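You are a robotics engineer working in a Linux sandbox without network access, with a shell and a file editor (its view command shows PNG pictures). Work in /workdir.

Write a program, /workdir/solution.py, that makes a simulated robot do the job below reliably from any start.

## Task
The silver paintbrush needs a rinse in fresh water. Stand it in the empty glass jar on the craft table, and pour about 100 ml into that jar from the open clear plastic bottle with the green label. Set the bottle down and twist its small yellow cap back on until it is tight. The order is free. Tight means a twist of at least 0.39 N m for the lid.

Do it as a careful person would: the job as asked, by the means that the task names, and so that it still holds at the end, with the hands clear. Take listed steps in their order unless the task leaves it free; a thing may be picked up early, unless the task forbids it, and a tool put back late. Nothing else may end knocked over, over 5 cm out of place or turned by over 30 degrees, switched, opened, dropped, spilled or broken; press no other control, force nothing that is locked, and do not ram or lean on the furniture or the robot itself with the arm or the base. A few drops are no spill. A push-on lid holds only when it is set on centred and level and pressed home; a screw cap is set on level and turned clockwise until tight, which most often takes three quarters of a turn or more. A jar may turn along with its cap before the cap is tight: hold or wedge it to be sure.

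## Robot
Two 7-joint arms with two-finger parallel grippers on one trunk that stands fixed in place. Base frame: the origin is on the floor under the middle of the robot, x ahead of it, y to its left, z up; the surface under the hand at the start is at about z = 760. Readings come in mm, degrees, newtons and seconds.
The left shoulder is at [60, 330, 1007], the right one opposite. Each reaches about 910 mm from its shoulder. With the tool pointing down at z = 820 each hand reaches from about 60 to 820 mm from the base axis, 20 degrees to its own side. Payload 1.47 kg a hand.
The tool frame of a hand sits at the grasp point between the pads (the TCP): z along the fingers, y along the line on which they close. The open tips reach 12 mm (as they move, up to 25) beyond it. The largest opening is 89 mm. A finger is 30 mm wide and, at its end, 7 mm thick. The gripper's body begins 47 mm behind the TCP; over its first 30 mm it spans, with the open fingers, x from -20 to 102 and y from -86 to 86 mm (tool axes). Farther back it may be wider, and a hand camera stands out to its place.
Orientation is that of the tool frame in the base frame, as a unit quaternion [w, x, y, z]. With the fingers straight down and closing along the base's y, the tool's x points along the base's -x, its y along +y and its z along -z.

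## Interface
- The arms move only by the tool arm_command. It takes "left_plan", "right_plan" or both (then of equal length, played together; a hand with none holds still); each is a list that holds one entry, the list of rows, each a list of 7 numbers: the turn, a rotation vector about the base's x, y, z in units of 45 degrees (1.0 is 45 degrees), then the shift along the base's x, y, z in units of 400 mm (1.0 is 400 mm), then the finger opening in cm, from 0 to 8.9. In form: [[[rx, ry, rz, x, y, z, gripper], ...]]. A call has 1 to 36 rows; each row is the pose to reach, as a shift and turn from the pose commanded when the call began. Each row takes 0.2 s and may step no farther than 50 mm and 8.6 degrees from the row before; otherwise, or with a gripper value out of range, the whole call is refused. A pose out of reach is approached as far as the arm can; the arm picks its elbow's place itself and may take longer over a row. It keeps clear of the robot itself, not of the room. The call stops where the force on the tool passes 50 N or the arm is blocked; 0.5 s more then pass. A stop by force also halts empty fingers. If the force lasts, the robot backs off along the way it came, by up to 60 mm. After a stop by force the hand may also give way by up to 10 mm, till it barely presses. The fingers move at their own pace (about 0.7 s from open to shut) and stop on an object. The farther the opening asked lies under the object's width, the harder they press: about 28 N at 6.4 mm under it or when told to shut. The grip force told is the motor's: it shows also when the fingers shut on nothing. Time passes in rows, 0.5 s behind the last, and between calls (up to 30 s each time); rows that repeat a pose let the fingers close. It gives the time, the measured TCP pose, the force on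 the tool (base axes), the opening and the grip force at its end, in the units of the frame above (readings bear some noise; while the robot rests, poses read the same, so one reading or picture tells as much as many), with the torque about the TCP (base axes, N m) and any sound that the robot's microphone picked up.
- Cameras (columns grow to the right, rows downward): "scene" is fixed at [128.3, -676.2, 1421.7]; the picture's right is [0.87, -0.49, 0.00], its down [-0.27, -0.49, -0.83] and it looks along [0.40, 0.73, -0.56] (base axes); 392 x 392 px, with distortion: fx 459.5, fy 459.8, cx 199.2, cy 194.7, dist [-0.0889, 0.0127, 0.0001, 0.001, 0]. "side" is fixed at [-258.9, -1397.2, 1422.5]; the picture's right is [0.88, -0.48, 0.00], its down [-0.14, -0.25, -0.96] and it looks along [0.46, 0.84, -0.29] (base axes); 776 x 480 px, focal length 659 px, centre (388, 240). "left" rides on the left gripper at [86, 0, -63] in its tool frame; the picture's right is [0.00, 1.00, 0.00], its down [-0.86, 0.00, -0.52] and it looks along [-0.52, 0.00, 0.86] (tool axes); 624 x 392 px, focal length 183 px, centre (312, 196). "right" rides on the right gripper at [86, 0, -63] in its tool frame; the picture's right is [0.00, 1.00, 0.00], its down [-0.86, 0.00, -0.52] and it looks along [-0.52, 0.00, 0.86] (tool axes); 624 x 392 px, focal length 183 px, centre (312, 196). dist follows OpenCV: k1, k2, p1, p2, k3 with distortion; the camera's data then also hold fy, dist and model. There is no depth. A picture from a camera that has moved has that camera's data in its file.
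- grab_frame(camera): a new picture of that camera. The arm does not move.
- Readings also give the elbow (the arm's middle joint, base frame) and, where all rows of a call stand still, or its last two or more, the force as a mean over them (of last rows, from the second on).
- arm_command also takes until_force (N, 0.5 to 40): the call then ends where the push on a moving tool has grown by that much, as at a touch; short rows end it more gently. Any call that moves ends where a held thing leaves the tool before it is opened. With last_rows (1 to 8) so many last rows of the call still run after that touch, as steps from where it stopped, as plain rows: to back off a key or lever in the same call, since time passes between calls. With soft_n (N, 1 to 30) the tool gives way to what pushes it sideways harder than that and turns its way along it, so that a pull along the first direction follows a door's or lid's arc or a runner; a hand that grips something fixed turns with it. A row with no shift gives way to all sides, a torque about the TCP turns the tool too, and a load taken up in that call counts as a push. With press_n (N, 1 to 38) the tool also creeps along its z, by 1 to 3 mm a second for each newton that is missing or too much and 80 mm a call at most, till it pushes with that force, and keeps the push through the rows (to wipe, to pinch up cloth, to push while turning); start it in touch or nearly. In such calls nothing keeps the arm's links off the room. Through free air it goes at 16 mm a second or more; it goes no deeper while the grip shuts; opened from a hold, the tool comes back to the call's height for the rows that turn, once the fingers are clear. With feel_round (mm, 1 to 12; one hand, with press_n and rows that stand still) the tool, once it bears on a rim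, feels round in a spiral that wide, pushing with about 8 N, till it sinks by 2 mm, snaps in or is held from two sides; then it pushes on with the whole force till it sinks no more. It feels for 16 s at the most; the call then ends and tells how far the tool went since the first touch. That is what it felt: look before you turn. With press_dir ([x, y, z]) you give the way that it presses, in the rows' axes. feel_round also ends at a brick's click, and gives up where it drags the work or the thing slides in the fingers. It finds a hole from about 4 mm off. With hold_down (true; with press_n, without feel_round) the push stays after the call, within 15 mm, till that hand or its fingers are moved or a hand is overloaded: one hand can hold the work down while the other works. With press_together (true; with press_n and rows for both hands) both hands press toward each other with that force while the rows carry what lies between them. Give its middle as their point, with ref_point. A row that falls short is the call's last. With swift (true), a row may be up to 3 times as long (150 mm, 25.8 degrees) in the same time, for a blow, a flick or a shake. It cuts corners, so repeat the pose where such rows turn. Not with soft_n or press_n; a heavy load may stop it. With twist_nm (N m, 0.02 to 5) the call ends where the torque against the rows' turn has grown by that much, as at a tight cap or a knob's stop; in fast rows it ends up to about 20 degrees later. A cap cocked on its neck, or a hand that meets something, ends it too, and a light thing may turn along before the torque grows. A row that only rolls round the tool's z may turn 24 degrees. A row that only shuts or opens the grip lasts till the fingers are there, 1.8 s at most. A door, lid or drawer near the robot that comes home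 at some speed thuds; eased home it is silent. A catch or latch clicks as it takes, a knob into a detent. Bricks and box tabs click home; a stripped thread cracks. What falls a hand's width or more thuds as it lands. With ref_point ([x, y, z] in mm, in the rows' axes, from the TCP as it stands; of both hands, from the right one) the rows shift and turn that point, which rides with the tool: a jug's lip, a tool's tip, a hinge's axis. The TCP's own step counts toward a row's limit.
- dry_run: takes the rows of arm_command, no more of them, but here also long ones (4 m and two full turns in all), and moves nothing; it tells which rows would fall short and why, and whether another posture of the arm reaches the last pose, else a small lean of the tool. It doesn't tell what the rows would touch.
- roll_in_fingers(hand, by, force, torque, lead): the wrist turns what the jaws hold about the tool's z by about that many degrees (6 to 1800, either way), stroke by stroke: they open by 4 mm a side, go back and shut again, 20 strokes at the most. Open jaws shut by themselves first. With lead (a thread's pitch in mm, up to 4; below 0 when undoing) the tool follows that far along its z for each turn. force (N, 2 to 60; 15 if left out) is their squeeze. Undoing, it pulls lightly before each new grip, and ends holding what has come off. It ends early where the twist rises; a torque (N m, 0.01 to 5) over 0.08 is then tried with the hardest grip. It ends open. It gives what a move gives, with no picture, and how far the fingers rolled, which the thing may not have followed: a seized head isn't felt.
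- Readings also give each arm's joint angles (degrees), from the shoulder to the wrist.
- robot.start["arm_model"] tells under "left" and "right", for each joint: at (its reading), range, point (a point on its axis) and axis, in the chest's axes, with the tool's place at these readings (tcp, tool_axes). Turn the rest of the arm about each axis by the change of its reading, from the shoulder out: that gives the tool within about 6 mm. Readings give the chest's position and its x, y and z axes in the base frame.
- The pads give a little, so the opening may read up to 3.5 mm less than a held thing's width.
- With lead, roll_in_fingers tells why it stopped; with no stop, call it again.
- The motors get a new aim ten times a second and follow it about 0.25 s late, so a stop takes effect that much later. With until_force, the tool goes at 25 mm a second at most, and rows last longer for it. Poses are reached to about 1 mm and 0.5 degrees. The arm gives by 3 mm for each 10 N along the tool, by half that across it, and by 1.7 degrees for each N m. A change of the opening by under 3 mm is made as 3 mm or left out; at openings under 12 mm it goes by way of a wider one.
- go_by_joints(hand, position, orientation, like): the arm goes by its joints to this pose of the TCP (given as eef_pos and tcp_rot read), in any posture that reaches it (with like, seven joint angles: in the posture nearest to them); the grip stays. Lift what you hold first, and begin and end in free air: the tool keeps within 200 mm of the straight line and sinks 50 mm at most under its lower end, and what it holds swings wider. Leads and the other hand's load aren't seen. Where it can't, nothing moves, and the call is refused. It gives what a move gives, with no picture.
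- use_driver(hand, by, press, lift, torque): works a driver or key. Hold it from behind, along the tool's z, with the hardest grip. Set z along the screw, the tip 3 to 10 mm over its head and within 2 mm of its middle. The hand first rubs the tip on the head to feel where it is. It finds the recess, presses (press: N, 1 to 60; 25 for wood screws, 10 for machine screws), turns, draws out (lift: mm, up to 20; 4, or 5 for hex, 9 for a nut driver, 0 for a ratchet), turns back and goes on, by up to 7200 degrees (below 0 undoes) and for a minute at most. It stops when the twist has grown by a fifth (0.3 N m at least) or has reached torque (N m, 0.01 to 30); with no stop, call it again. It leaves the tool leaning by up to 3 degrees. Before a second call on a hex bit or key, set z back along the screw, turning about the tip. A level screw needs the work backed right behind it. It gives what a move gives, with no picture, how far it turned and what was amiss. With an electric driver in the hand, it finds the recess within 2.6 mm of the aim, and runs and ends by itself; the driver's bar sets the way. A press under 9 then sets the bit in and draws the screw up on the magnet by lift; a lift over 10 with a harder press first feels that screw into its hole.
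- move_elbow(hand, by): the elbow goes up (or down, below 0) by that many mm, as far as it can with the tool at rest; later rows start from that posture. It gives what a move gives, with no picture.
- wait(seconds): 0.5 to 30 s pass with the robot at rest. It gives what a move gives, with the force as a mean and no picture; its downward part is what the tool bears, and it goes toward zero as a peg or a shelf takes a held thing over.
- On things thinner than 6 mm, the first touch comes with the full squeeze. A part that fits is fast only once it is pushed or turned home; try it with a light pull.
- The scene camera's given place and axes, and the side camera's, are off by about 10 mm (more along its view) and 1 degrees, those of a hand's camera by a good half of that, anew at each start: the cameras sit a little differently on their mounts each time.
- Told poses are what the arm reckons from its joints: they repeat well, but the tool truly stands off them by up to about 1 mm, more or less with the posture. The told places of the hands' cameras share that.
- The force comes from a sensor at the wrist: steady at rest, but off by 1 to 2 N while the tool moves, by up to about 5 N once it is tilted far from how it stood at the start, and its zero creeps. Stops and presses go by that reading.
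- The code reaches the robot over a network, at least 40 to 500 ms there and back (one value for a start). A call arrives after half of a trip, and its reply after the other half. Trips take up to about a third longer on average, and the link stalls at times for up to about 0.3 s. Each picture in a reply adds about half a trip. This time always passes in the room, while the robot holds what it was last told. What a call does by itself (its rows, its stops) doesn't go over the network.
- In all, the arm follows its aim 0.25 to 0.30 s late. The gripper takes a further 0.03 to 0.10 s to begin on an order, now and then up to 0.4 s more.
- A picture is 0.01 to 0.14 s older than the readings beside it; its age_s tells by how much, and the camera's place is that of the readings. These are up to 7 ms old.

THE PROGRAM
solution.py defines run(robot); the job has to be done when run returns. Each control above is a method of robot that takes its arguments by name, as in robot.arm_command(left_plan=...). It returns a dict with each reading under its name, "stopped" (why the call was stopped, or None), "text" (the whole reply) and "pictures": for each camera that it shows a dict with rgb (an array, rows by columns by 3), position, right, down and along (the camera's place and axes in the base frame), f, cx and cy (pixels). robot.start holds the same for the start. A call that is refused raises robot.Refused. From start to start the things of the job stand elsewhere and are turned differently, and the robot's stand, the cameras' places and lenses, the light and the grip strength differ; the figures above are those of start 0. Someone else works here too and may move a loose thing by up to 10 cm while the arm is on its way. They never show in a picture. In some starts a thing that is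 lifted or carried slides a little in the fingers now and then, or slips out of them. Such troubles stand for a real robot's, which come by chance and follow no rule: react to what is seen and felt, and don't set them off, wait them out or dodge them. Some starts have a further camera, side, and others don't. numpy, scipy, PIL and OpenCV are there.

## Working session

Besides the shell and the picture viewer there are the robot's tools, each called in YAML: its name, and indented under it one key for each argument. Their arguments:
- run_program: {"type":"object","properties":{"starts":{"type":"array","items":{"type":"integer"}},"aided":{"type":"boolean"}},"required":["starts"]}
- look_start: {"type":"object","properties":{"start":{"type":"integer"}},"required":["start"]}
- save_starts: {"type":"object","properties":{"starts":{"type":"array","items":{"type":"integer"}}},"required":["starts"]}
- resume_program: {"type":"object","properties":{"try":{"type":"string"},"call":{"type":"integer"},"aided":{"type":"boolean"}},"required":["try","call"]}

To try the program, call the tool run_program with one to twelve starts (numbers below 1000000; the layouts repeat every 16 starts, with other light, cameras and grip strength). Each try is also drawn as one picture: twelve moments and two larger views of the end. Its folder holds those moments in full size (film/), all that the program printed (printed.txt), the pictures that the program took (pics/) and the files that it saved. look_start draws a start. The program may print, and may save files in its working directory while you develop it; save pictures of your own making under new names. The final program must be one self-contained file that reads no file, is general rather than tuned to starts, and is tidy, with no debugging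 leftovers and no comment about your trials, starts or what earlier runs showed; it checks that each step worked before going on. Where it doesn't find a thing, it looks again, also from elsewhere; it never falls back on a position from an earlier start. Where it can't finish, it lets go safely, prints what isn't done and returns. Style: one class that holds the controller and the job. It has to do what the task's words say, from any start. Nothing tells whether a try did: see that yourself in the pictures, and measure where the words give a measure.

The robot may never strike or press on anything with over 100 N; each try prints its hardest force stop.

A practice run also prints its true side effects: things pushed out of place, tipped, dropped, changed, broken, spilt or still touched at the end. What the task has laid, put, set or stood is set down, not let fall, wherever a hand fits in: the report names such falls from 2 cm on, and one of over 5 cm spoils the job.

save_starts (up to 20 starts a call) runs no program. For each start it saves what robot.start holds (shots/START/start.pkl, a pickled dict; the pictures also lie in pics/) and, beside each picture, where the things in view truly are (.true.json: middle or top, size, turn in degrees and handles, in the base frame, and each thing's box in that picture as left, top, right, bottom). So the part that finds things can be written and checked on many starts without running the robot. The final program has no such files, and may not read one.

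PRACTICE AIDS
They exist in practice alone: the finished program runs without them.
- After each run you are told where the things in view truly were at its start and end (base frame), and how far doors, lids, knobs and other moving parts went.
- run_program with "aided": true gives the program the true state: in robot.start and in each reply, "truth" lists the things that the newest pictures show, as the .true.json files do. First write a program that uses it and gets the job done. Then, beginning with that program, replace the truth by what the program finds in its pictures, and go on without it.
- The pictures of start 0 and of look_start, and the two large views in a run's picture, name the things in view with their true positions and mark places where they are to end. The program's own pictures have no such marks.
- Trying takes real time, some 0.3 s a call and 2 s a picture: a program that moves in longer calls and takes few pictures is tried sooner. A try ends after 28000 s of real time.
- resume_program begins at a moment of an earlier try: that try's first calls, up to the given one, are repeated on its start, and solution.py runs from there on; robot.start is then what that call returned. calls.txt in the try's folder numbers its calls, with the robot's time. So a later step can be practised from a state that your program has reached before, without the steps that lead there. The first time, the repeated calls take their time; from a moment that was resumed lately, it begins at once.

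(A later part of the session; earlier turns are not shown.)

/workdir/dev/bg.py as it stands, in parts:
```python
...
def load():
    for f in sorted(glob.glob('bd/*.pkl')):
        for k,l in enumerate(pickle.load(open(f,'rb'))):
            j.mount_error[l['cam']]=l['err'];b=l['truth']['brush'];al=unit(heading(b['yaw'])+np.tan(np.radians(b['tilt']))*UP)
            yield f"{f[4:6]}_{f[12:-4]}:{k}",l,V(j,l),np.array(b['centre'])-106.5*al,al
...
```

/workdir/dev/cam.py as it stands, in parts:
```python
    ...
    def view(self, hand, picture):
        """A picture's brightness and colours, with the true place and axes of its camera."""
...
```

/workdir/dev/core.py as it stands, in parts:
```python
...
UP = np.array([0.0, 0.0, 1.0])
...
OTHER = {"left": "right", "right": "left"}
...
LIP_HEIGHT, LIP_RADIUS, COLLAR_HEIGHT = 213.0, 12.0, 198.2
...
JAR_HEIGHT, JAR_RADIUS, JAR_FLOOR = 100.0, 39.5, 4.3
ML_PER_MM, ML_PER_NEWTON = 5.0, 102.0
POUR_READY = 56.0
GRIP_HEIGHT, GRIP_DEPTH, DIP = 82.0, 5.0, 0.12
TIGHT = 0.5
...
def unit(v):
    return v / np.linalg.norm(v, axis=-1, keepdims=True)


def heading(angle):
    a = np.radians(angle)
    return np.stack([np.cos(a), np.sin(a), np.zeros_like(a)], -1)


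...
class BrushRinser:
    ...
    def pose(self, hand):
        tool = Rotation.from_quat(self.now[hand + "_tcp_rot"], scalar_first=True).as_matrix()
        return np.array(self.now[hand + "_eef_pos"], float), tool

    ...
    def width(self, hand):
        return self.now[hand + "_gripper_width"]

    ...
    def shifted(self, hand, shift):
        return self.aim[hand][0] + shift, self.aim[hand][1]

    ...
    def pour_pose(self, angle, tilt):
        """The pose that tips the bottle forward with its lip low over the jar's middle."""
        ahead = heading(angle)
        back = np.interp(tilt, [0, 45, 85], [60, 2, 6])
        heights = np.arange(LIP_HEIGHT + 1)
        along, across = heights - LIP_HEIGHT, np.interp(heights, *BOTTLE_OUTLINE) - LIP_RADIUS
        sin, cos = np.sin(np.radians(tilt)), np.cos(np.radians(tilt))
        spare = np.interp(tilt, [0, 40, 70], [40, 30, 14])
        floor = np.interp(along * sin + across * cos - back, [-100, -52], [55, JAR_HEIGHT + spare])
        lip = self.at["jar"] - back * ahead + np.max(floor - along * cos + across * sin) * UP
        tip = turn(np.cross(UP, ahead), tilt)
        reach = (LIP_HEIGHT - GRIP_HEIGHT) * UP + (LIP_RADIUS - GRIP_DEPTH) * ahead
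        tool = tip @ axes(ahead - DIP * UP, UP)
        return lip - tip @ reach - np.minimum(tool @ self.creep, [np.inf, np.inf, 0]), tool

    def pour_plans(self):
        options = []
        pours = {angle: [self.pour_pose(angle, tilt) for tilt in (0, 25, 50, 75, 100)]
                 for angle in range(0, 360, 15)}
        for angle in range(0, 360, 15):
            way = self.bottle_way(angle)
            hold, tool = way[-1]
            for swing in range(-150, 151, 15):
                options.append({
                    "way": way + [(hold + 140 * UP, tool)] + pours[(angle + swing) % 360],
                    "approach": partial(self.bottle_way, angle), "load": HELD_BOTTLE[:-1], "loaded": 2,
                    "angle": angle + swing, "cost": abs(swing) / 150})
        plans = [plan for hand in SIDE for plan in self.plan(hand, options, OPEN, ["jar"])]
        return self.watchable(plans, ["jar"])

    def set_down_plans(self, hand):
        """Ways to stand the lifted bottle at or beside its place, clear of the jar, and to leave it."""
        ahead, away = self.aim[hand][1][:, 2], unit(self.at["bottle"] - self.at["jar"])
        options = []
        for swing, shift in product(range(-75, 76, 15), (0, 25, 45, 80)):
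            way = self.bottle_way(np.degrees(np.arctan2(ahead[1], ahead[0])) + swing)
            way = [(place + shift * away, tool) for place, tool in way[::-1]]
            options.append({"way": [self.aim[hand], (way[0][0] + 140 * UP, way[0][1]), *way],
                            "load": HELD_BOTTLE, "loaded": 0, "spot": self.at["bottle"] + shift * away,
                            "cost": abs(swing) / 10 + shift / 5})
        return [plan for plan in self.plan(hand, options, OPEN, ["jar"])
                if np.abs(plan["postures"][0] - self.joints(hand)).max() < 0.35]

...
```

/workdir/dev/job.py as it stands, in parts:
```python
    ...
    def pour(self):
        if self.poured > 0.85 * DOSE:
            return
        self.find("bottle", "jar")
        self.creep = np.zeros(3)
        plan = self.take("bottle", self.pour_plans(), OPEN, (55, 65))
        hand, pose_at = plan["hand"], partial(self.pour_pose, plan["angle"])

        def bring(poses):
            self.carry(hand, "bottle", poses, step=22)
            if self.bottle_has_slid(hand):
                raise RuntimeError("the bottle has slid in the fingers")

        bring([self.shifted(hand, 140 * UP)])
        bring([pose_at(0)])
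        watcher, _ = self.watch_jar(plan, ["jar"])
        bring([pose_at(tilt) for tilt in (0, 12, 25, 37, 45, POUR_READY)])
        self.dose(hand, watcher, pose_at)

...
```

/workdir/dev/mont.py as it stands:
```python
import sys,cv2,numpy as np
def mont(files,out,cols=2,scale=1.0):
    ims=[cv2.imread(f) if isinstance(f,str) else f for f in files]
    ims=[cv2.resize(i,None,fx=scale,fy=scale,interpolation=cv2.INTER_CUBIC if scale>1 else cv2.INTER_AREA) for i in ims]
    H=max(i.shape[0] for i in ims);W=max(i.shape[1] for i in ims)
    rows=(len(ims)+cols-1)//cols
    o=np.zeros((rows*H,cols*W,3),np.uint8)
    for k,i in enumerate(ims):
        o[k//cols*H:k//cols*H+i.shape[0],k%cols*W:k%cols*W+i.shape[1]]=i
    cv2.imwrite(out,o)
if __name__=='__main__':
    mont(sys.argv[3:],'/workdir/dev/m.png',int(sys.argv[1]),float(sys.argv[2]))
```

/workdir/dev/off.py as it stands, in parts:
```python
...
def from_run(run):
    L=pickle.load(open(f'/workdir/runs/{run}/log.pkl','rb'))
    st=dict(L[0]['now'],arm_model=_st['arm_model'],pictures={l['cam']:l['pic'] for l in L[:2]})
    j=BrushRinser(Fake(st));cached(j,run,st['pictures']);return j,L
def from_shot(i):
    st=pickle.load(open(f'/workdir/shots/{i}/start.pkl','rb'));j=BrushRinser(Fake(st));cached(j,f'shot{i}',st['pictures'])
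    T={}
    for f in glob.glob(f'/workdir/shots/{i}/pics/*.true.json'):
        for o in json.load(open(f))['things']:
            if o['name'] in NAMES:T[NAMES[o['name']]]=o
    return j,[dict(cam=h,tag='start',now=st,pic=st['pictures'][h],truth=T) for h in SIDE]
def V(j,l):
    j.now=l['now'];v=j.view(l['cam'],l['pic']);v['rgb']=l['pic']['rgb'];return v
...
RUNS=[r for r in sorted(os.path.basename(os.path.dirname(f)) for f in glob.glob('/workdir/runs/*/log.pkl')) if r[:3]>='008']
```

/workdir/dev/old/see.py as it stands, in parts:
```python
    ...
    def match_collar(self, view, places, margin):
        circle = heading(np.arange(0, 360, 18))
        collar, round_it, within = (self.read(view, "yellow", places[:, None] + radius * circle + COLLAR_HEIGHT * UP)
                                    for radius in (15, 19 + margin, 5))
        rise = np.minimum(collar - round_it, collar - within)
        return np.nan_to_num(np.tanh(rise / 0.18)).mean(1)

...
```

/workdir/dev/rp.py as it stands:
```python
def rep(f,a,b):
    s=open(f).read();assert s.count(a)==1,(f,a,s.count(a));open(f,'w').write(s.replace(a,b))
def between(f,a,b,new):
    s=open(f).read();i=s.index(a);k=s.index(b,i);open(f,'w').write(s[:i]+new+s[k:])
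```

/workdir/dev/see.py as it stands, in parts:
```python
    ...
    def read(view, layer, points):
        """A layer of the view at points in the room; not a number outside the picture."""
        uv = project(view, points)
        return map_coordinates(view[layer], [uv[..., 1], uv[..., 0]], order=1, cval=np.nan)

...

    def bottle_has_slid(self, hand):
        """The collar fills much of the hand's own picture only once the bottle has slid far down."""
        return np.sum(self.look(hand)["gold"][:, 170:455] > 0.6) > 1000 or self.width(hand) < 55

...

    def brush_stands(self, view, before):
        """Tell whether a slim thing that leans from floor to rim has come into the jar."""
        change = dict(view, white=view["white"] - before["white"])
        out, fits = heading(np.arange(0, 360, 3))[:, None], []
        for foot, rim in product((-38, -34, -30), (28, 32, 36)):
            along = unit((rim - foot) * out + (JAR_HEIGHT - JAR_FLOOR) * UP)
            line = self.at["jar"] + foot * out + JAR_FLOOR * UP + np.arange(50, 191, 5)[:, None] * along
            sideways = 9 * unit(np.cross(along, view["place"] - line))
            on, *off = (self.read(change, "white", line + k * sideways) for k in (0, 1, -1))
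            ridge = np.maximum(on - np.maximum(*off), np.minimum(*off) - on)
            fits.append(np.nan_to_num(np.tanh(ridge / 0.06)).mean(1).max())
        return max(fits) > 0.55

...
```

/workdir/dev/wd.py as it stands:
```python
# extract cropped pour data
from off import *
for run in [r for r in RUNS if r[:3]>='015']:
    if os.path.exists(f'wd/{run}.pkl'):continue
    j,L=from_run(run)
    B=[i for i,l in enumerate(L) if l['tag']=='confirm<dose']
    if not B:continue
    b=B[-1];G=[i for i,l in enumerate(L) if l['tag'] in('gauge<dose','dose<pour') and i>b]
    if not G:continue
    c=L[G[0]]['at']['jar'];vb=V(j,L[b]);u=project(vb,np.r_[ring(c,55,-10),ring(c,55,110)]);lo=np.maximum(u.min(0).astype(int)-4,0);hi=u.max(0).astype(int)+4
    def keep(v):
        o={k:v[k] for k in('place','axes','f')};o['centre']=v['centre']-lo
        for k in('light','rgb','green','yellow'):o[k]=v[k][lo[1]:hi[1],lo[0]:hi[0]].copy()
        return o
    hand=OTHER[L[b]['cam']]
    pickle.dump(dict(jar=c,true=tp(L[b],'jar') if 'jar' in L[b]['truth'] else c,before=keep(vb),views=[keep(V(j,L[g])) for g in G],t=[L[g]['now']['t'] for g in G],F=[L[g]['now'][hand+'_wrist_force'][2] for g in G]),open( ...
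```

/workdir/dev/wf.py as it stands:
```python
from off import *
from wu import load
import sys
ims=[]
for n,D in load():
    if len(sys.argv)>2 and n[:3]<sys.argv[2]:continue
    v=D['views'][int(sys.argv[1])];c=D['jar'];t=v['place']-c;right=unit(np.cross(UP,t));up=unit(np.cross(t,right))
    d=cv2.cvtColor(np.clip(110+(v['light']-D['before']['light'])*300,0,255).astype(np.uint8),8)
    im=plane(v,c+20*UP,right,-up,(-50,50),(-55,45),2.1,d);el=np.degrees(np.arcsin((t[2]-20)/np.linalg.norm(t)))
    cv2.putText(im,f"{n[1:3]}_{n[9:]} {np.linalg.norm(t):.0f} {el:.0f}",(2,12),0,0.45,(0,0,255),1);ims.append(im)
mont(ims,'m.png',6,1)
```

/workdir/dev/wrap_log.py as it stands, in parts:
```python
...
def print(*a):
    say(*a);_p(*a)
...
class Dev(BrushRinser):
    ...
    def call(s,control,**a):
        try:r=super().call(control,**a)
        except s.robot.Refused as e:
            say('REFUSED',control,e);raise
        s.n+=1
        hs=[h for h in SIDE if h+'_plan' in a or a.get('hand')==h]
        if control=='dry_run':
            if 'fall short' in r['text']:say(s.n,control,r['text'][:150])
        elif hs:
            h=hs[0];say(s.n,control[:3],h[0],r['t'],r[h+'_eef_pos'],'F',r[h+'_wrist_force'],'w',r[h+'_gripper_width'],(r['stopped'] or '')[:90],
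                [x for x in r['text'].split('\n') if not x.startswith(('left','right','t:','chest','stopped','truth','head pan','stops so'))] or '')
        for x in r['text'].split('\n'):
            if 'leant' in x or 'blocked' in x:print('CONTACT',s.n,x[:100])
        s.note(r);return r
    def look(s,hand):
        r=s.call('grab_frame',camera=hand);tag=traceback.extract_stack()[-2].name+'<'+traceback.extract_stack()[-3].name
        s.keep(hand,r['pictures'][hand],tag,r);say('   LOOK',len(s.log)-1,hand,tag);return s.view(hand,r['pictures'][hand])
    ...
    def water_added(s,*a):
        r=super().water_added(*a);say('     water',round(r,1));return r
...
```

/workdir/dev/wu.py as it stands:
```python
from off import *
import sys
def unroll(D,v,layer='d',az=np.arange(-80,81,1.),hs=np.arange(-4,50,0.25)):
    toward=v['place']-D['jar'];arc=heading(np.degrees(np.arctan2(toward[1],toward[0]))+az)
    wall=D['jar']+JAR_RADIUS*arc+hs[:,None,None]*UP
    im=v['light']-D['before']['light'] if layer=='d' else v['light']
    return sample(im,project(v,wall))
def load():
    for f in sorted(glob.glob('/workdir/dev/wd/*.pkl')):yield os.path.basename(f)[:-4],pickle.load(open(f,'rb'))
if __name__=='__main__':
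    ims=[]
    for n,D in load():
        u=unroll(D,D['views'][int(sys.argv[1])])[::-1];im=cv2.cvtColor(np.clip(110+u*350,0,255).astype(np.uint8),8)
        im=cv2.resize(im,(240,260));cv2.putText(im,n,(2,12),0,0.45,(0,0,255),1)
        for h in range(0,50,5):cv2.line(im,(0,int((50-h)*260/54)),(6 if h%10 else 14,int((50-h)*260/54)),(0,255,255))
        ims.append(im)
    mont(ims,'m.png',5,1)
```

run_program:
  starts: [51,58,39,30,59,60,61,62]
  aided: true

```text
start 51: the program ran to its end; ended at 385 s after 193 calls; force stops 0; side effects: none; picture: runs/023_start51/film.png
truly, at the start (base frame, mm): round paintbrush middle [626.0, -51.0, 777.0], turned 90.0 degrees; rinse jar top [400.0, -385.0, 765.0], turned 172.0 degrees; water bottle middle [221.0, -104.0, 866.0], turned -107.0 degrees; rinsing jar middle [400.0, -385.0, 810.0], turned 172.0 degrees; lid middle [350.0, 70.0, 766.0], turned -90.0 degrees
truly, at the end (base frame, mm): round paintbrush middle [406.0, -407.0, 852.0], turned 99.0 degrees; rinse jar top [400.0, -385.0, 765.0], turned 172.0 degrees; water bottle middle [220.0, -103.0, 866.0], turned -106.0 degrees; rinsing jar middle [400.0, -385.0, 810.0], turned 172.0 degrees; lid middle [220.0, -103.0, 970.0], turned 5.0 degrees; sponge middle [515.0, 420.0, 776.0]; happy birthday stamp middle [525.0, -520.0, 774.0], turned -86.0 degrees
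weighed 173 drift 20 seen 104
poured 104 t 385.2 calls 193 looks 53

start 58: the program ran to its end; ended at 422 s after 186 calls; force stops 0; side effects: none; picture: runs/023_start58/film.png
truly, at the start (base frame, mm): round paintbrush middle [626.0, 48.0, 777.0], turned 90.0 degrees; rinse jar top [367.0, -314.0, 765.0], turned 159.0 degrees; water bottle middle [241.0, -31.0, 866.0], turned 141.0 degrees; rinsing jar middle [367.0, -314.0, 810.0], turned 159.0 degrees; happy birthday stamp middle [525.0, -420.0, 774.0], turned -86.0 degrees; lid middle [350.0, 170.0, 766.0], turned -90.0 degrees; blank card middle [595.0, -285.0, 762.0], turned -92.0 degrees; thank you stamp middle [585.0, -425.0, 774.0], turned -96.0 degrees
truly, at the end (base frame, mm): round paintbrush middle [362.0, -291.0, 852.0], turned -81.0 degrees; rinse jar top [367.0, -314.0, 765.0], turned 159.0 degrees; water bottle middle [241.0, -32.0, 866.0], turned 148.0 degrees; rinsing jar middle [367.0, -314.0, 810.0], turned 159.0 degrees; lid middle [241.0, -32.0, 970.0], turned 1.0 degrees; happy birthday stamp middle [525.0, -420.0, 774.0], turned -86.0 degrees; sponge middle [515.0, 520.0, 776.0]; ochre paint pan middle [517.0, 328.0, 773.0], turned -60.0 degrees
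truly, parts that move: stamp press lid turns from 0 (shut) to 178 (open) degrees: -0.2 at the start, -0.2 to -0.2 on the way, -0.2 at the end; heat tool switch slides from 0 (shut) to 10 (open) mm: 0 at the start, 0 to 0 on the way, 0 at the end
weighed 92 drift 10 seen 97
poured 97 t 421.5 calls 186 looks 49

start 39: the program ran to its end; ended at 406 s after 195 calls; force stops 0; side effects: none; picture: runs/023_start39/film.png
truly, at the start (base frame, mm): round paintbrush middle [676.0, -2.0, 777.0], turned 90.0 degrees; rinse jar top [350.0, -198.0, 765.0], turned 133.0 degrees; water bottle middle [424.0, -17.0, 866.0], turned 94.0 degrees; rinsing jar middle [350.0, -198.0, 810.0], turned 133.0 degrees; lid middle [400.0, 120.0, 766.0], turned -90.0 degrees
truly, at the end (base frame, mm): round paintbrush middle [365.0, -215.0, 852.0], turned 140.0 degrees; rinse jar top [349.0, -197.0, 765.0], turned 133.0 degrees; water bottle middle [422.0, -18.0, 866.0], turned 95.0 degrees; rinsing jar middle [349.0, -197.0, 810.0], turned 133.0 degrees
weighed 82 drift 0 seen 108
poured 108 t 405.5 calls 195 looks 54

start 30: the program ran to its end; ended at 392 s after 192 calls; force stops 0; side effects: none; picture: runs/023_start30/film.png
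truly, at the start (base frame, mm): round paintbrush middle [626.0, -52.0, 777.0], turned 90.0 degrees; rinse jar top [320.0, -340.0, 765.0], turned -84.0 degrees; water bottle middle [328.0, 3.0, 866.0], turned -76.0 degrees; rinsing jar middle [320.0, -340.0, 810.0], turned -84.0 degrees; lid middle [350.0, 70.0, 766.0], turned -90.0 degrees
truly, at the end (base frame, mm): round paintbrush middle [316.0, -318.0, 851.0], turned -83.0 degrees; rinse jar top [320.0, -341.0, 765.0], turned -83.0 degrees; water bottle middle [321.0, 7.0, 866.0], turned -75.0 degrees; rinsing jar middle [320.0, -341.0, 810.0], turned -83.0 degrees; sponge middle [515.0, 420.0, 776.0]; happy birthday stamp middle [525.0, -520.0, 774.0], turned -86.0 degrees; lid middle [321.0, 7.0, 970.0], turned 0.0 degrees
creep [-6.7  0.  -5.2] 88.0
weighed 122 drift -20 seen 104
poured 104 t 392.4 calls 192 looks 52

start 59: the program ran to its end; ended at 430 s after 212 calls; force stops 0; side effects: none; picture: runs/023_start59/film.png
truly, at the start (base frame, mm): round paintbrush middle [676.0, -2.0, 777.0], turned 90.0 degrees; rinse jar top [321.0, 46.0, 765.0], turned -3.0 degrees; water bottle middle [550.0, -83.0, 866.0], turned 16.0 degrees; rinsing jar middle [321.0, 46.0, 810.0], turned -3.0 degrees; lid middle [400.0, 120.0, 766.0], turned -90.0 degrees
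truly, at the end (base frame, mm): round paintbrush middle [299.0, 39.0, 852.0], turned 21.0 degrees; rinse jar top [321.0, 46.0, 765.0], turned -3.0 degrees; water bottle middle [549.0, -74.0, 866.0], turned 15.0 degrees; rinsing jar middle [321.0, 46.0, 810.0], turned -3.0 degrees
creep [-1.1  0.  -8.9] 89.7
weighed 112 drift 10 seen 101
poured 101 t 430.0 calls 212 looks 62

start 60: the program ran to its end; ended at 422 s after 202 calls; force stops 0; side effects: none; picture: runs/023_start60/film.png
truly, at the start (base frame, mm): round paintbrush middle [676.0, 48.0, 777.0], turned 90.0 degrees; rinse jar top [430.0, -322.0, 765.0], turned 2.0 degrees; water bottle middle [521.0, -70.0, 866.0], turned 153.0 degrees; rinsing jar middle [430.0, -322.0, 810.0], turned 2.0 degrees; lid middle [400.0, 170.0, 766.0], turned -90.0 degrees; sepia paint pan middle [621.0, 233.0, 774.0], turned -60.0 degrees; balloon card middle [646.0, 62.0, 760.0], turned -90.0 degrees; black paint pan middle [648.0, 185.0, 774.0], turned -60.0 degrees; rust paint pan middle [594.0, 280.0, 774.0], turned -60.0 degrees; white paint pan middle [676.0, 137.0, 774.0], turned -60.0 degrees; ochre paint pan middle [567.0, 328.0, 773.0], turned -60.0 degrees
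truly, at the end (base frame, mm): round paintbrush middle [436.0, -345.0, 852.0], turned 99.0 degrees; rinse jar top [430.0, -322.0, 765.0], turned 2.0 degrees; water bottle middle [519.0, -61.0, 866.0], turned 150.0 degrees; rinsing jar middle [430.0, -322.0, 810.0], turned 2.0 degrees
weighed 31 drift 0 seen 106
poured 106 t 421.4 calls 202 looks 56

start 61: the program ran to its end; ended at 413 s after 191 calls; force stops 0; side effects: none; picture: runs/023_start61/film.png
truly, at the start (base frame, mm): round paintbrush middle [676.0, -52.0, 777.0], turned 90.0 degrees; rinse jar top [334.0, -322.0, 765.0], turned -14.0 degrees; water bottle middle [298.0, -31.0, 866.0], turned 85.0 degrees; rinsing jar middle [334.0, -322.0, 810.0], turned -14.0 degrees; sponge middle [565.0, 420.0, 776.0]
truly, at the end (base frame, mm): round paintbrush middle [313.0, -330.0, 852.0], turned 20.0 degrees; rinse jar top [335.0, -322.0, 765.0], turned -13.0 degrees; water bottle middle [297.0, -30.0, 866.0], turned 77.0 degrees; rinsing jar middle [335.0, -322.0, 810.0], turned -13.0 degrees; lid middle [297.0, -30.0, 970.0], turned 6.0 degrees
weighed 82 drift 10 seen 108
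poured 108 t 413.0 calls 191 looks 52

start 62: the program ran to its end; ended at 480 s after 221 calls; force stops 0; side effects: rinse jar was pushed out of place; picture: runs/023_start62/film.png
truly, at the start (base frame, mm): round paintbrush middle [626.0, -51.0, 777.0], turned 90.0 degrees; rinse jar top [320.0, -340.0, 765.0], turned -84.0 degrees; water bottle middle [328.0, 3.0, 866.0], turned -76.0 degrees; rinsing jar middle [320.0, -340.0, 810.0], turned -84.0 degrees; lid middle [350.0, 70.0, 766.0], turned -90.0 degrees
truly, at the end (base frame, mm): round paintbrush middle [285.0, -394.0, 852.0], turned 20.0 degrees; rinse jar top [306.0, -385.0, 765.0], turned -121.0 degrees; water bottle middle [314.0, 10.0, 866.0], turned -75.0 degrees; rinsing jar middle [306.0, -385.0, 810.0], turned -121.0 degrees; sponge middle [515.0, 420.0, 776.0]; happy birthday stamp middle [525.0, -520.0, 774.0], turned -86.0 degrees; lid middle [314.0, 10.0, 970.0], turned 6.0 degrees
truly, parts that move: stamp press lid turns from 0 (shut) to 178 (open) degrees: -0.2 at the start, -0.2 to -0.2 on the way, -0.2 at the end
! pour 25 50.8 the jar is not where it was ['watch_jar', 'confirm']
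weighed 71 drift 0 seen 100
poured 100 t 479.4 calls 221 looks 57
```

```bash
cd /workdir/dev; grep -n -B7 -A1 "T jar" ../runs/023_start62/out.txt | cut -c1-200 | sed -n 5,70p; python wd.py; python wf.py -1 023
```

```text
--
24-17 arm r 36.6 [323.2, 5.0, 842.4] F [-0.5, 0.4, -0.3] w 88.7  
25-18 arm r 38.4 [323.4, 5.0, 842.8] F [-0.3, -0.2, 2.5] w 58.3  
26-19 arm r 41.1 [322.8, 5.2, 982.2] F [-0.2, 0.3, -3.6] w 58.3  
27-      T bottle [333.0, 0.0, 948.0] yaw -75.0 tilt 10
28-   LOOK 4 right bottle_has_slid<bring
29-21 arm r 45.6 [375.7, -372.9, 982.5] F [-0.3, 0.8, -3.4] w 58.3  
30-      T bottle [385.0, -378.0, 948.0] yaw -75.0 tilt 10
31:      T jar [303.0, -386.0, 810.0] yaw -121.0 tilt 0
32-   LOOK 5 right bottle_has_slid<bring
--
317-206 arm r 453.8 [275.2, -397.5, 1032.3] F [0.8, 0.3, -0.5] w 8.4  
318-      T brush [278.0, -397.0, 977.0] yaw 20.0 tilt 70
319-   LOOK 54 left confirm<stand_brush
320-     fit jar [ 300.3 -388.5] [82.] err [-2.7 -2.5]
321-208 arm r 455.0 [275.3, -397.6, 1032.1] F [0.3, 0.5, -0.4] w 8.4  
322-209 arm r 462.1 [271.2, -399.5, 912.8] F [0.2, 0.6, -0.3] w 8.4 stopped in row 32 (right hand): the force on the tool changed by as much as was asked; the 
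323-      T brush [283.0, -395.0, 859.0] yaw 20.0 tilt 61
324:      T jar [306.0, -385.0, 810.0] yaw -121.0 tilt 0
325-   LOOK 55 left confirm<stand_brush
```

View /workdir/dev/m.png

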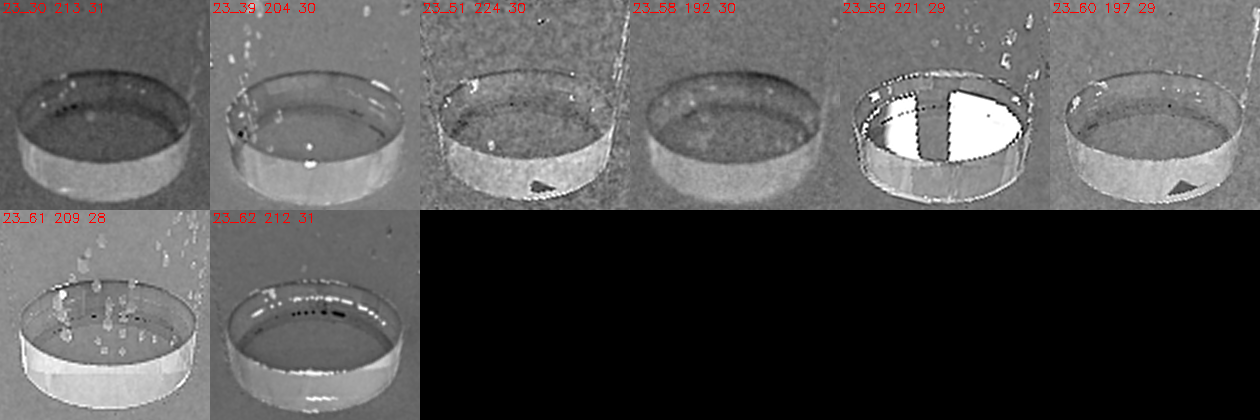

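```bash
cd /workdir/dev; cat > sl2.py <<'E'
from off import *
rows=[]
for run in [r for r in RUNS if r[:3]>='015']:
    j,L=from_run(run)
    for i,l in enumerate(L):
        if l['tag']=='bottle_has_slid<bring' and 'bottle' in l['truth']:
            v=V(j,l);h=l['cam'];p,t=j.pose(h);b=l['truth']['bottle']
            loc=t.T@(np.array(b['centre'])-p);up,ah=unit(np.array([[1,0,-DIP],[DIP,0,1]]))
            tilt=np.degrees(np.arccos((t@up)[2]))
            rows.append(dict(run=run,i=i,slid=24-loc@up,fwd=loc@ah+5,tilt=b['tilt']-tilt,htilt=tilt,gold=int(np.sum(v['gold'][:,170:455]>0.6)),w=j.width(h),v={k:v[k] for k in('rgb','place','axes','f','centre')},pose=(p,t),M=l['now'][h+'_moment'],F=l['now'][h+'_wrist_force']))
pickle.dump(rows,open('slide.pkl','wb'))
for r in sorted(rows,key=lambda r:r['slid']):
    if r['slid']>8 or r['gold']>200:print(r['run'],r['i'],*[f"{k}={r[k]:.0f}" for k in('slid','fwd','tilt','htilt','gold','w')])
print(len(rows))
S=sorted([r for r in rows if r['htilt']<5],key=lambda r:r['slid']);seen=set();ims=[]
for r in S[::-1]:
    key=(r['run'],round(r['slid']/6))
    if key in seen or (r['slid']<8 and len(ims)>=16):continue
    seen.add(key);im=np.ascontiguousarray(r['v']['rgb'][:330,130:494,::-1]);cv2.putText(im,f"{r['run']} {r['slid']:.0f} t{r['tilt']:.0f} g{r['gold']}",(2,322),0,0.55,(0,0,255),2);ims.append(im)
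mont(ims[:16],'m.png',4,1)
E
python sl2.py
```

```text
021_start58 22 slid=-1 fwd=1 tilt=-0 htilt=0 gold=272 w=59
018_start43 9 slid=-1 fwd=-1 tilt=-0 htilt=56 gold=687 w=58
020_start40 8 slid=-1 fwd=-1 tilt=-0 htilt=0 gold=229 w=60
018_start27 13 slid=-1 fwd=-4 tilt=-0 htilt=0 gold=239 w=59
020_start40 34 slid=-1 fwd=-1 tilt=-0 htilt=0 gold=243 w=60
017_start27 8 slid=-1 fwd=-6 tilt=-0 htilt=56 gold=684 w=58
018_start27 5 slid=-1 fwd=-3 tilt=-0 htilt=0 gold=306 w=59
023_start60 5 slid=-0 fwd=1 tilt=-0 htilt=0 gold=364 w=59
021_start56 13 slid=-0 fwd=-0 tilt=-0 htilt=0 gold=391 w=60
017_start31 6 slid=-0 fwd=-3 tilt=-0 htilt=0 gold=229 w=60
017_start34 8 slid=-0 fwd=1 tilt=0 htilt=56 gold=818 w=60
017_start34 5 slid=-0 fwd=1 tilt=-0 htilt=0 gold=220 w=60
017_start27 5 slid=-0 fwd=-6 tilt=-0 htilt=0 gold=311 w=58
020_start43 6 slid=-0 fwd=-2 tilt=-0 htilt=0 gold=314 w=59
020_start43 16 slid=-0 fwd=1 tilt=-0 htilt=0 gold=256 w=60
017_start33 4 slid=-0 fwd=0 tilt=-0 htilt=0 gold=239 w=59
023_start59 8 slid=-0 fwd=-3 tilt=0 htilt=56 gold=581 w=58
023_start59 5 slid=-0 fwd=-3 tilt=-0 htilt=0 gold=327 w=58
018_start27 16 slid=0 fwd=-3 tilt=0 htilt=56 gold=506 w=58
018_start43 6 slid=0 fwd=-1 tilt=-0 htilt=0 gold=301 w=59
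016_start23 4 slid=0 fwd=0 tilt=-0 htilt=0 gold=404 w=60
021_start43 6 slid=0 fwd=-2 tilt=-0 htilt=0 gold=302 w=59
020_start43 40 slid=0 fwd=-2 tilt=-0 htilt=0 gold=235 w=58
021_start43 9 slid=0 fwd=-2 tilt=0 htilt=56 gold=708 w=59
021_start56 8 slid=0 fwd=-1 tilt=-0 htilt=0 gold=491 w=58
020_start43 43 slid=1 fwd=-1 tilt=0 htilt=56 gold=624 w=58
017_start33 8 slid=3 fwd=1 tilt=-3 htilt=56 gold=218 w=58
021_start56 14 slid=4 fwd=-0 tilt=-0 htilt=0 gold=783 w=60
021_start56 17 slid=4 fwd=-0 tilt=0 htilt=56 gold=739 w=60
021_start56 9 slid=6 fwd=-2 tilt=3 htilt=0 gold=4742 w=58
023_start30 4 slid=7 fwd=-2 tilt=3 htilt=0 gold=210 w=58
018_start40 5 slid=9 fwd=-2 tilt=4 htilt=0 gold=168 w=59
017_start30 8 slid=10 fwd=0 tilt=-5 htilt=56 gold=0 w=58
018_start40 8 slid=14 fwd=-3 tilt=-6 htilt=56 gold=0 w=59
021_start58 18 slid=36 fwd=-4 tilt=-0 htilt=0 gold=2980 w=60
020_start40 4 slid=37 fwd=-1 tilt=-0 htilt=0 gold=7478 w=58
021_start58 4 slid=38 fwd=-2 tilt=-0 htilt=0 gold=2313 w=58
021_start56 4 slid=57 fwd=-2 tilt=2 htilt=0 gold=1228 w=59
023_start62 4 slid=58 fwd=-6 tilt=10 htilt=0 gold=949 w=58
023_start62 5 slid=59 fwd=-6 tilt=10 htilt=0 gold=718 w=58
016_start0 5 slid=61 fwd=-8 tilt=5 htilt=0 gold=5088 w=58
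016_start0 4 slid=61 fwd=-7 tilt=5 htilt=0 gold=5301 w=58
193
```

View /workdir/dev/m.png

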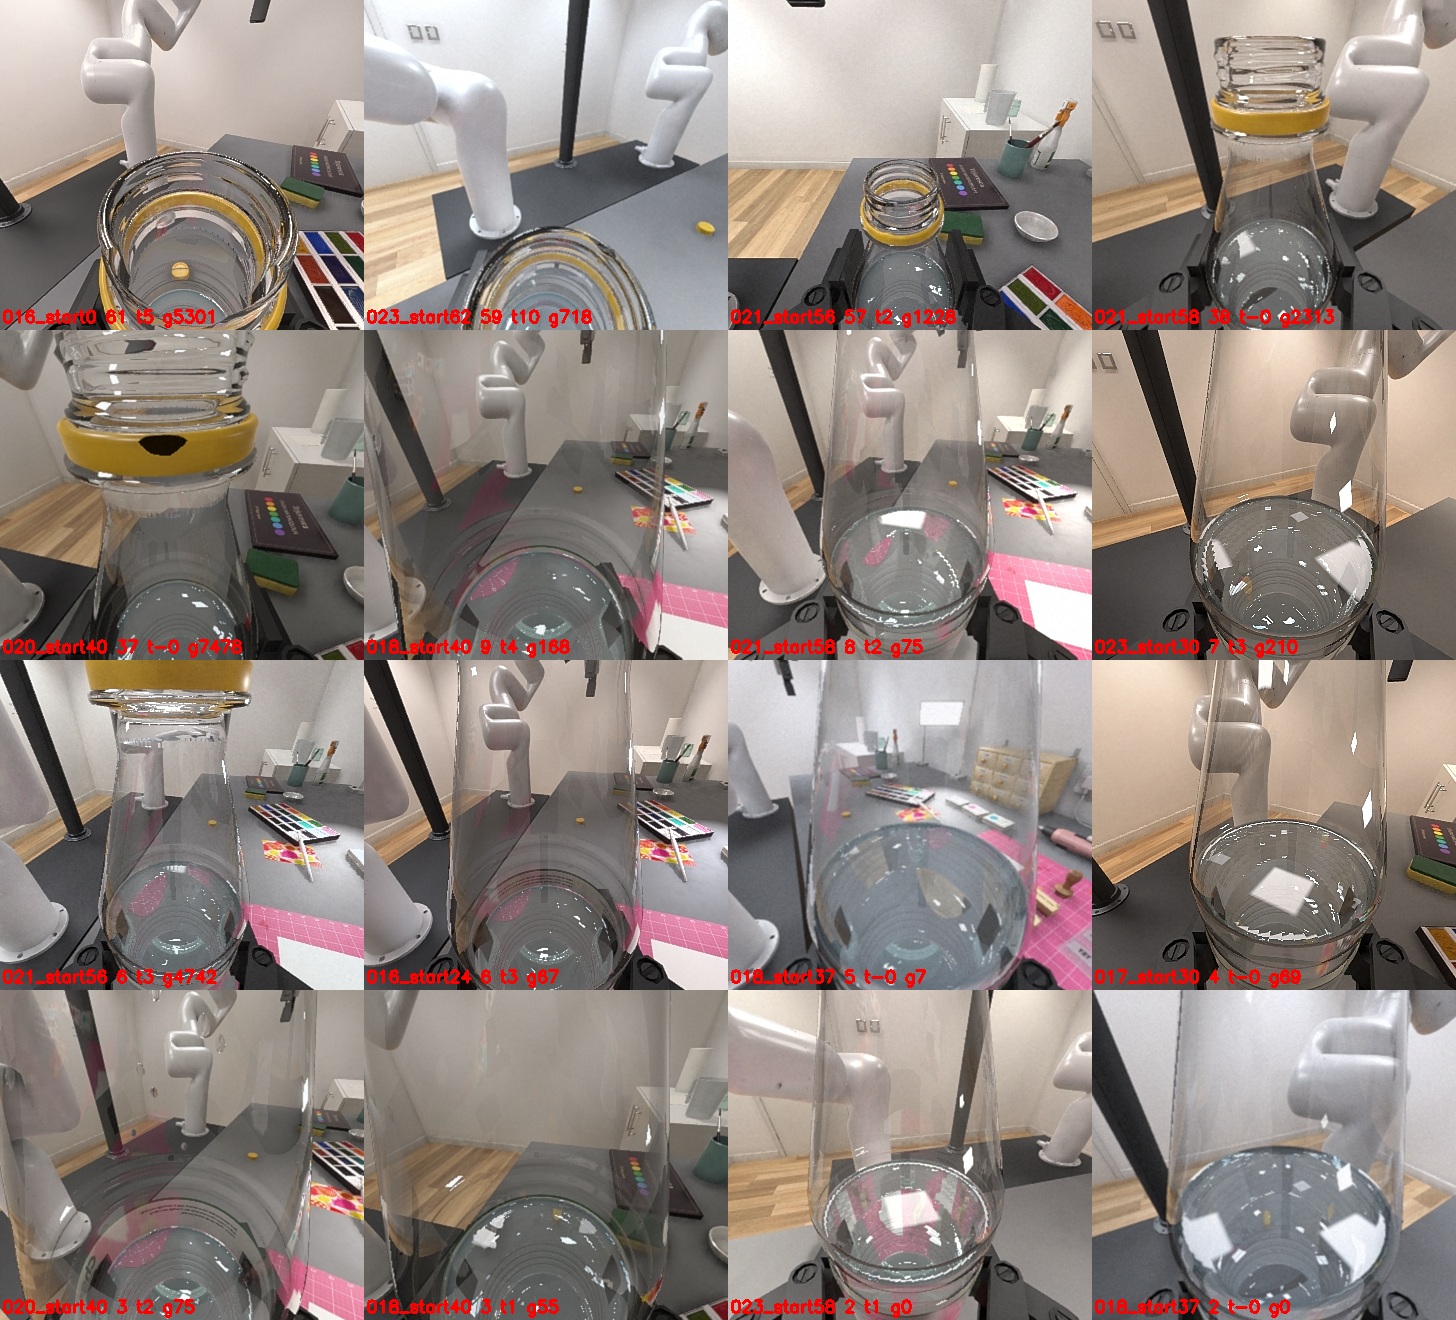

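```bash
cd /workdir/dev; cat > sl3.py <<'E'
from off import *
R=pickle.load(open('slide.pkl','rb'));j,_=from_shot(0)
def layers(r):
    pic=dict(rgb=r['v']['rgb'],right=[1,0,0],down=[0,1,0],along=[0,0,1],f=1,cx=0,cy=0);v=j.view('left',pic);v.update(r['v']);return v
def fit(view,pose,layer,off,sc):
    place,tool=pose
    up, ahead = unit(np.array([[1, 0, -DIP], [DIP, 0, 1]]))
    G=np.array(list(product(np.arange(-81, 7, 1.5), np.arange(-39, 31, 1.5))));creeps = G @ [up, ahead]
    circle = heading(np.arange(0, 360, 15))[:, :2] @ [ahead, [0, 1, 0]]
    middles = (COLLAR_HEIGHT - GRIP_HEIGHT) * up - GRIP_DEPTH * ahead + creeps
    ring = place + (middles[:, None] + 15 * circle) @ tool.T
    sideways = unit(np.cross(np.cross(up, circle) @ tool.T, ring - view["place"]))
    collar, *beside = (j.read(view, layer, ring + k * sideways) for k in (0, off, -off))
    fits = np.nan_to_num(np.tanh((collar - np.mean(beside, 0)) / sc)).mean(1)
    return fits.max(),G[fits.argmax()]
out=[]
for r in R:
    v=layers(r);a=fit(v,r['pose'],'yellow',7,0.5);b=fit(v,r['pose'],'gold',7,0.5)
    out.append((r,a,b))
for r,a,b in sorted(out,key=lambda o:-o[2][0])[:22]:print(r['run'],r['i'],f"slid {r['slid']:.0f} tilt {r['tilt']:.0f} gold {r['gold']} | {a[0]:.2f} {a[1]} | {b[0]:.2f} {b[1]}")
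print(sorted([round(a[0],2) for r,a,b in out if r['gold']<900])[-8:])
E
python sl3.py
```

```text
021_start58 18 slid 36 tilt -0 gold 2980 | 0.88 [-42.  15.] | 0.88 [-40.5   9. ]
021_start56 4 slid 57 tilt 2 gold 1228 | 0.74 [-58.5  -3. ] | 0.79 [-58.5  -3. ]
020_start40 4 slid 37 tilt -0 gold 7478 | 0.74 [-46.5  21. ] | 0.69 [-43.5  10.5]
021_start58 4 slid 38 tilt -0 gold 2313 | 0.58 [-51.  30.] | 0.63 [-51.   28.5]
016_start0 4 slid 61 tilt 5 gold 5301 | 0.49 [-60. -15.] | 0.48 [-64.5 -10.5]
016_start0 5 slid 61 tilt 5 gold 5088 | 0.48 [-63.  -10.5] | 0.48 [-60. -15.]
023_start62 4 slid 58 tilt 10 gold 949 | 0.40 [-66. -18.] | 0.37 [-67.5 -18. ]
023_start62 5 slid 59 tilt 10 gold 718 | 0.40 [-66. -18.] | 0.37 [-66. -18.]
021_start56 14 slid 4 tilt -0 gold 783 | 0.32 [-6. 30.] | 0.35 [-6. 30.]
021_start56 17 slid 4 tilt 0 gold 739 | 0.30 [-6. 30.] | 0.31 [-6. 30.]
017_start27 8 slid -1 tilt -0 gold 684 | 0.24 [-24.  -22.5] | 0.20 [-24. -24.]
021_start56 9 slid 6 tilt 3 gold 4742 | 0.12 [-24.  -31.5] | 0.17 [-4.5 24. ]
023_start59 8 slid -0 tilt 0 gold 581 | 0.17 [-24.  -13.5] | 0.15 [-22.5 -16.5]
018_start43 9 slid -1 tilt -0 gold 687 | 0.14 [-25.5 -18. ] | 0.13 [-25.5 -19.5]
017_start27 4 slid -1 tilt -0 gold 106 | 0.14 [-69.   16.5] | 0.13 [-75.  30.]
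021_start43 9 slid 0 tilt 0 gold 708 | 0.14 [-25.5 -16.5] | 0.12 [-25.5 -16.5]
018_start27 4 slid -1 tilt -0 gold 110 | 0.13 [-45.  -31.5] | 0.12 [-75.  30.]
018_start27 12 slid 0 tilt -0 gold 119 | 0.13 [-67.5  15. ] | 0.12 [-75.   28.5]
020_start43 43 slid 1 tilt 0 gold 624 | 0.11 [-31.5 -21. ] | 0.11 [-30.  -22.5]
016_start19 5 slid 0 tilt -0 gold 90 | 0.10 [-54.   19.5] | 0.10 [-48.    7.5]
020_start43 19 slid 0 tilt -0 gold 33 | 0.10 [-37.5  -4.5] | 0.10 [-36.   -7.5]
023_start59 4 slid -0 tilt -0 gold 117 | 0.19 [-61.5  15. ] | 0.09 [-43.5 -18. ]
[np.float32(0.17), np.float32(0.18), np.float32(0.19), np.float32(0.2), np.float32(0.24), np.float32(0.3), np.float32(0.32), np.float32(0.4)]
```

```bash
cd /workdir/dev; python - <<'E'
from rp import *
between('see.py','    def bottle_has_slid','    def brush_stands','''    def match_collar(self, view, hand):
        """Shifts (tool frame) by which the held bottle's collar may have crept, and how well each fits."""
        place, tool = self.pose(hand)
        up, ahead = unit(np.array([[1, 0, -DIP], [DIP, 0, 1]]))
        creeps = np.array(list(product(np.arange(-75, 7, 1.5), np.arange(-33, 19, 1.5)))) @ [up, ahead]
        circle = heading(np.arange(0, 360, 15))[:, :2] @ [ahead, [0, 1, 0]]
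        middles = (COLLAR_HEIGHT - GRIP_HEIGHT) * up - GRIP_DEPTH * ahead + creeps
        ring = place + (middles[:, None] + 15 * circle) @ tool.T
        sideways = unit(np.cross(np.cross(up, circle) @ tool.T, ring - view["place"]))
        collar, *beside = (self.read(view, "yellow", ring + k * sideways) for k in (0, 7, -7))
        return creeps, np.nan_to_num(np.tanh((collar - np.mean(beside, 0)) / 0.5)).mean(1)

    def check_bottle(self, hand):
        """The collar comes into the hand's own picture only once the bottle has slid down."""
        creeps, fits = self.match_collar(self.look(hand), hand)
        if fits[creeps[:, 0] < -MOST_CREEP].max() > 0.3 or self.width(hand) < 55:
            raise RuntimeError("the bottle has slid in the fingers")

    def follow_collar(self, view, hand):
        """Note from the other hand's view how far the collar of the held bottle has crept."""
        creeps, fits = self.match_collar(view, hand)
        creep = creeps[fits.argmax()]
        rival = fits[np.linalg.norm(creeps - creep, axis=1) > 15].max()
        if fits.max() > max(0.27, 1.4 * rival) and np.linalg.norm(creep - self.creep) > 6:
            if creep[0] < -MOST_CREEP - 10:
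                raise RuntimeError("the bottle has slid in the fingers")
            self.creep = creep

''')
rep('job.py','''            if self.bottle_has_slid(hand):
                raise RuntimeError("the bottle has slid in the fingers")
''','''            self.check_bottle(hand)
''')
rep('job.py','self.shifted(hand, 140 * UP)','self.shifted(hand, LIFT * UP)')
rep('core.py','(hold + 140 * UP, tool)','(hold + LIFT * UP, tool)')
rep('core.py','way[0][0] + 140 * UP','way[0][0] + LIFT * UP')
rep('core.py','POUR_READY = 56.0\n','LIFT, POUR_READY, MOST_CREEP = 175.0, 56.0, 30.0\n')
rep('core.py','''        spare = np.interp(tilt, [0, 40, 70], [40, 30, 14])
        floor = np.interp(along * sin + across * cos - back, [-100, -52], [55, JAR_HEIGHT + spare])
''','''        over_table = np.interp(tilt, [25, POUR_READY], [85, 55])
        over_jar = np.interp(tilt, [0, 15, 40, 70], [LIFT, 140, 130, 114])
        floor = np.interp(along * sin + across * cos - back, [-100, -52], [over_table, over_jar])
''')
E
cat > co2.py <<'E'
from off import *
tot=cl=0
for run in [r for r in RUNS if r[:3]>='016']:
    j,L=from_run(run);out=[]
    for i,l in enumerate(L):
        if l['tag']=='gauge<dose':
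            v=V(j,l);h=OTHER[l['cam']];creeps,fits=j.match_collar(v,h);c=creeps[fits.argmax()]
            rival=fits[np.linalg.norm(creeps-c,axis=1)>15].max();ok=fits.max()>max(0.27,1.4*rival)
            tot+=1;cl+=ok
            out.append((c[0],c[2]) if ok else None)
    g=np.array([o for o in out if o]).reshape(-1,2)
    if out:print(run,len(g),len(out),*([g.min(0).round(),g.max(0).round()] if len(g) else []))
print(cl,tot)
E
python co2.py
```

```text
016_start0 10 23 [ 1. -8.] [ 3. -2.]
016_start18 27 28 [ 1. -0.] [2. 1.]
016_start19 28 28 [-1. -1.] [4. 1.]
016_start20 10 23 [-3. -1.] [-1.  0.]
016_start23 26 27 [ 3. -0.] [3. 1.]
016_start24 26 28 [-7. -6.] [-4. -5.]
016_start9 21 23 [0. 1.] [0. 1.]
017_start22 22 23 [-0. -1.] [0. 0.]
017_start25 16 16 [-4. -4.] [0. 0.]
017_start26 0 28
017_start27 20 21 [ 2. -6.] [ 2. -6.]
017_start28 13 22 [-2. -1.] [0. 1.]
017_start29 25 28 [-0. -2.] [3. 0.]
017_start30 14 29 [-13.  -8.] [-10.  -6.]
017_start31 19 24 [ 1. -3.] [ 3. -3.]
017_start33 23 24 [-7. -6.] [-2. -3.]
017_start34 23 24 [0. 1.] [0. 3.]
018_start27 19 22 [-0. -3.] [ 3. -3.]
018_start36 18 21 [ 0. -0.] [3. 1.]
018_start37 22 22 [-8. -2.] [-6. -2.]
018_start38 26 26 [ 1. -0.] [2. 1.]
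018_start39 22 22 [-0. -2.] [ 1. -1.]
018_start40 29 30 [-14. -13.] [ -9. -10.]
018_start41 22 22 [2. 1.] [2. 1.]
018_start42 0 24
018_start43 12 13 [ 1. -3.] [ 1. -2.]
018_start44 24 24 [-3. -1.] [0. 0.]
020_start30 22 32 [-5. -1.] [0. 0.]
020_start40 32 36 [-5. -6.] [-2. -1.]
020_start42 37 39 [-6. -5.] [-2. -1.]
020_start43 32 35 [-0. -2.] [2. 1.]
021_start43 25 26 [ 1. -3.] [ 1. -2.]
021_start50 25 27 [ 3. -0.] [ 3. -0.]
021_start51 25 28 [-1.  0.] [0. 0.]
021_start52 23 24 [ 0. -0.] [1. 0.]
021_start53 26 26 [-8. -4.] [-4. -2.]
021_start54 25 25 [ 1. -2.] [ 3. -2.]
021_start55 26 26 [-3. -3.] [-0. -1.]
021_start56 25 26 [-3. -1.] [-3. -1.]
021_start57 22 22 [2. 1.] [2. 1.]
021_start58 24 27 [-14.  -5.] [-6. -3.]
023_start30 23 25 [-8. -5.] [-7. -5.]
023_start39 23 27 [ 0. -2.] [1. 0.]
023_start51 26 26 [-2. -2.] [4. 0.]
023_start58 20 22 [-4. -4.] [-0. -3.]
023_start59 35 35 [ -1. -10.] [ 3. -3.]
023_start60 28 28 [-3. -2.] [3. 3.]
023_start61 24 25 [-2. -1.] [-0. -1.]
023_start62 19 24 [ 0. -1.] [4. 0.]
1084 1256
```

```bash
cd /workdir/dev; (python tplan.py 0 > a0.txt & python tplan.py 1 > a1.txt; wait; sort -n a0.txt a1.txt | cut -c1-40); python - <<'E'
from off import *
from wu import load
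j,_=from_shot(0);W=[]
for n,D in load():
    if n[:3]=='020':continue
    j.at['jar']=D['jar'];F=np.array(D['F']);a=np.array([j.water_added(v,D['before'],0) for v in D['views']])
    w=np.array([102*(F[max(k-2,0):k+1].mean()-F[:min(6,k+1)].mean()) for k in range(len(F))])
    k=np.argmax(a>0);W.append((w[:k-1].max(),w[-1]-a[-1],k,len(F)))
W=np.array(W);print(np.sort(W[:,0]).round());print(np.sort(W[:,1]).round());print(W[:,2],W[:,3])
E
```

```text
0 POUR r4/11.0 W l630/8.3 | CAP 2 r1621/
1 POUR r4/11.2 W l595/8.4 | CAP 2 r1484/
2 POUR r4/11.4 W l478/8.3 | CAP 2 l908/2
3 POUR r4/12.2 W l336/8.6 | CAP 2 l1828/
4 POUR r4/11.3 W l489/8.6 | CAP 2 l635/4
5 POUR r4/12.2 W l318/8.8 | CAP 2 l1607/
6 POUR r4/11.3 W l465/8.6 | CAP 2 l1346/
7 POUR r4/11.0 W l619/8.3 | CAP 2 l1364/
8 POUR r4/11.8 W l384/8.7 | CAP 1 l782/0
9 POUR l4/11.4 W r486/8.5 | CAP 2 r1243/
10 POUR r4/11.4 W l527/8.6 | CAP 2 l1547
11 POUR l4/11.2 W r592/8.3 | CAP 1 r480/
12 POUR r4/12.3 W l440/8.8 | CAP 2 r1234
13 POUR r4/11.4 W l497/8.6 | CAP 2 l1638
14 POUR r4/11.3 W l475/8.6 | CAP 2 l310/
15 POUR l4/11.1 W r597/8.3 | CAP 2 r571/
[ 0.  0.  0.  0.  0.  0.  0.  0.  0.  0.  0.  0.  0.  0.  0.  1.  2.  2.  3.  3.  3.  3.  4.  4.  4.  5.  5.  5.  5.  5.  7.  8.  9.  9. 10. 10. 12. 12. 14. 14. 15. 15. 15. 15. 17. 19. 22.]
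[-54. -50. -47. -40. -38. -36. -35. -34. -33. -26. -24. -23. -23. -20. -19. -18. -16. -16. -16. -16. -14. -14. -11. -11. -11. -11.  -7.  -7.  -6.  -3.  -2.  -0.   1.   1.   2.   3.   4.   7.   7.
   7.   9.  14.  16.  18.  20.  22.  26.]
[13. 10. 13. 12. 13. 10. 13. 14. 11. 11. 14. 12. 10.  9. 12. 13.  9. 13. 12. 10.  9.  9. 10. 12. 16. 10. 11. 11. 12. 11. 13. 11. 11. 12. 10. 13. 11.  9. 12. 12. 13. 11. 11. 15. 14. 13. 13.] [25. 21. 23. 28. 28. 23. 27. 28. 23. 24. 17. 29. 22. 23. 29. 30. 25. 25. 25. 23. 22. 23. 27. 23. 31. 23. 25. 14. 25. 27. 28. 29. 25. 27. 26. 27. 27. 23. 28. 26. 28. 27. 23. 36. 29. 26. 25.]
```

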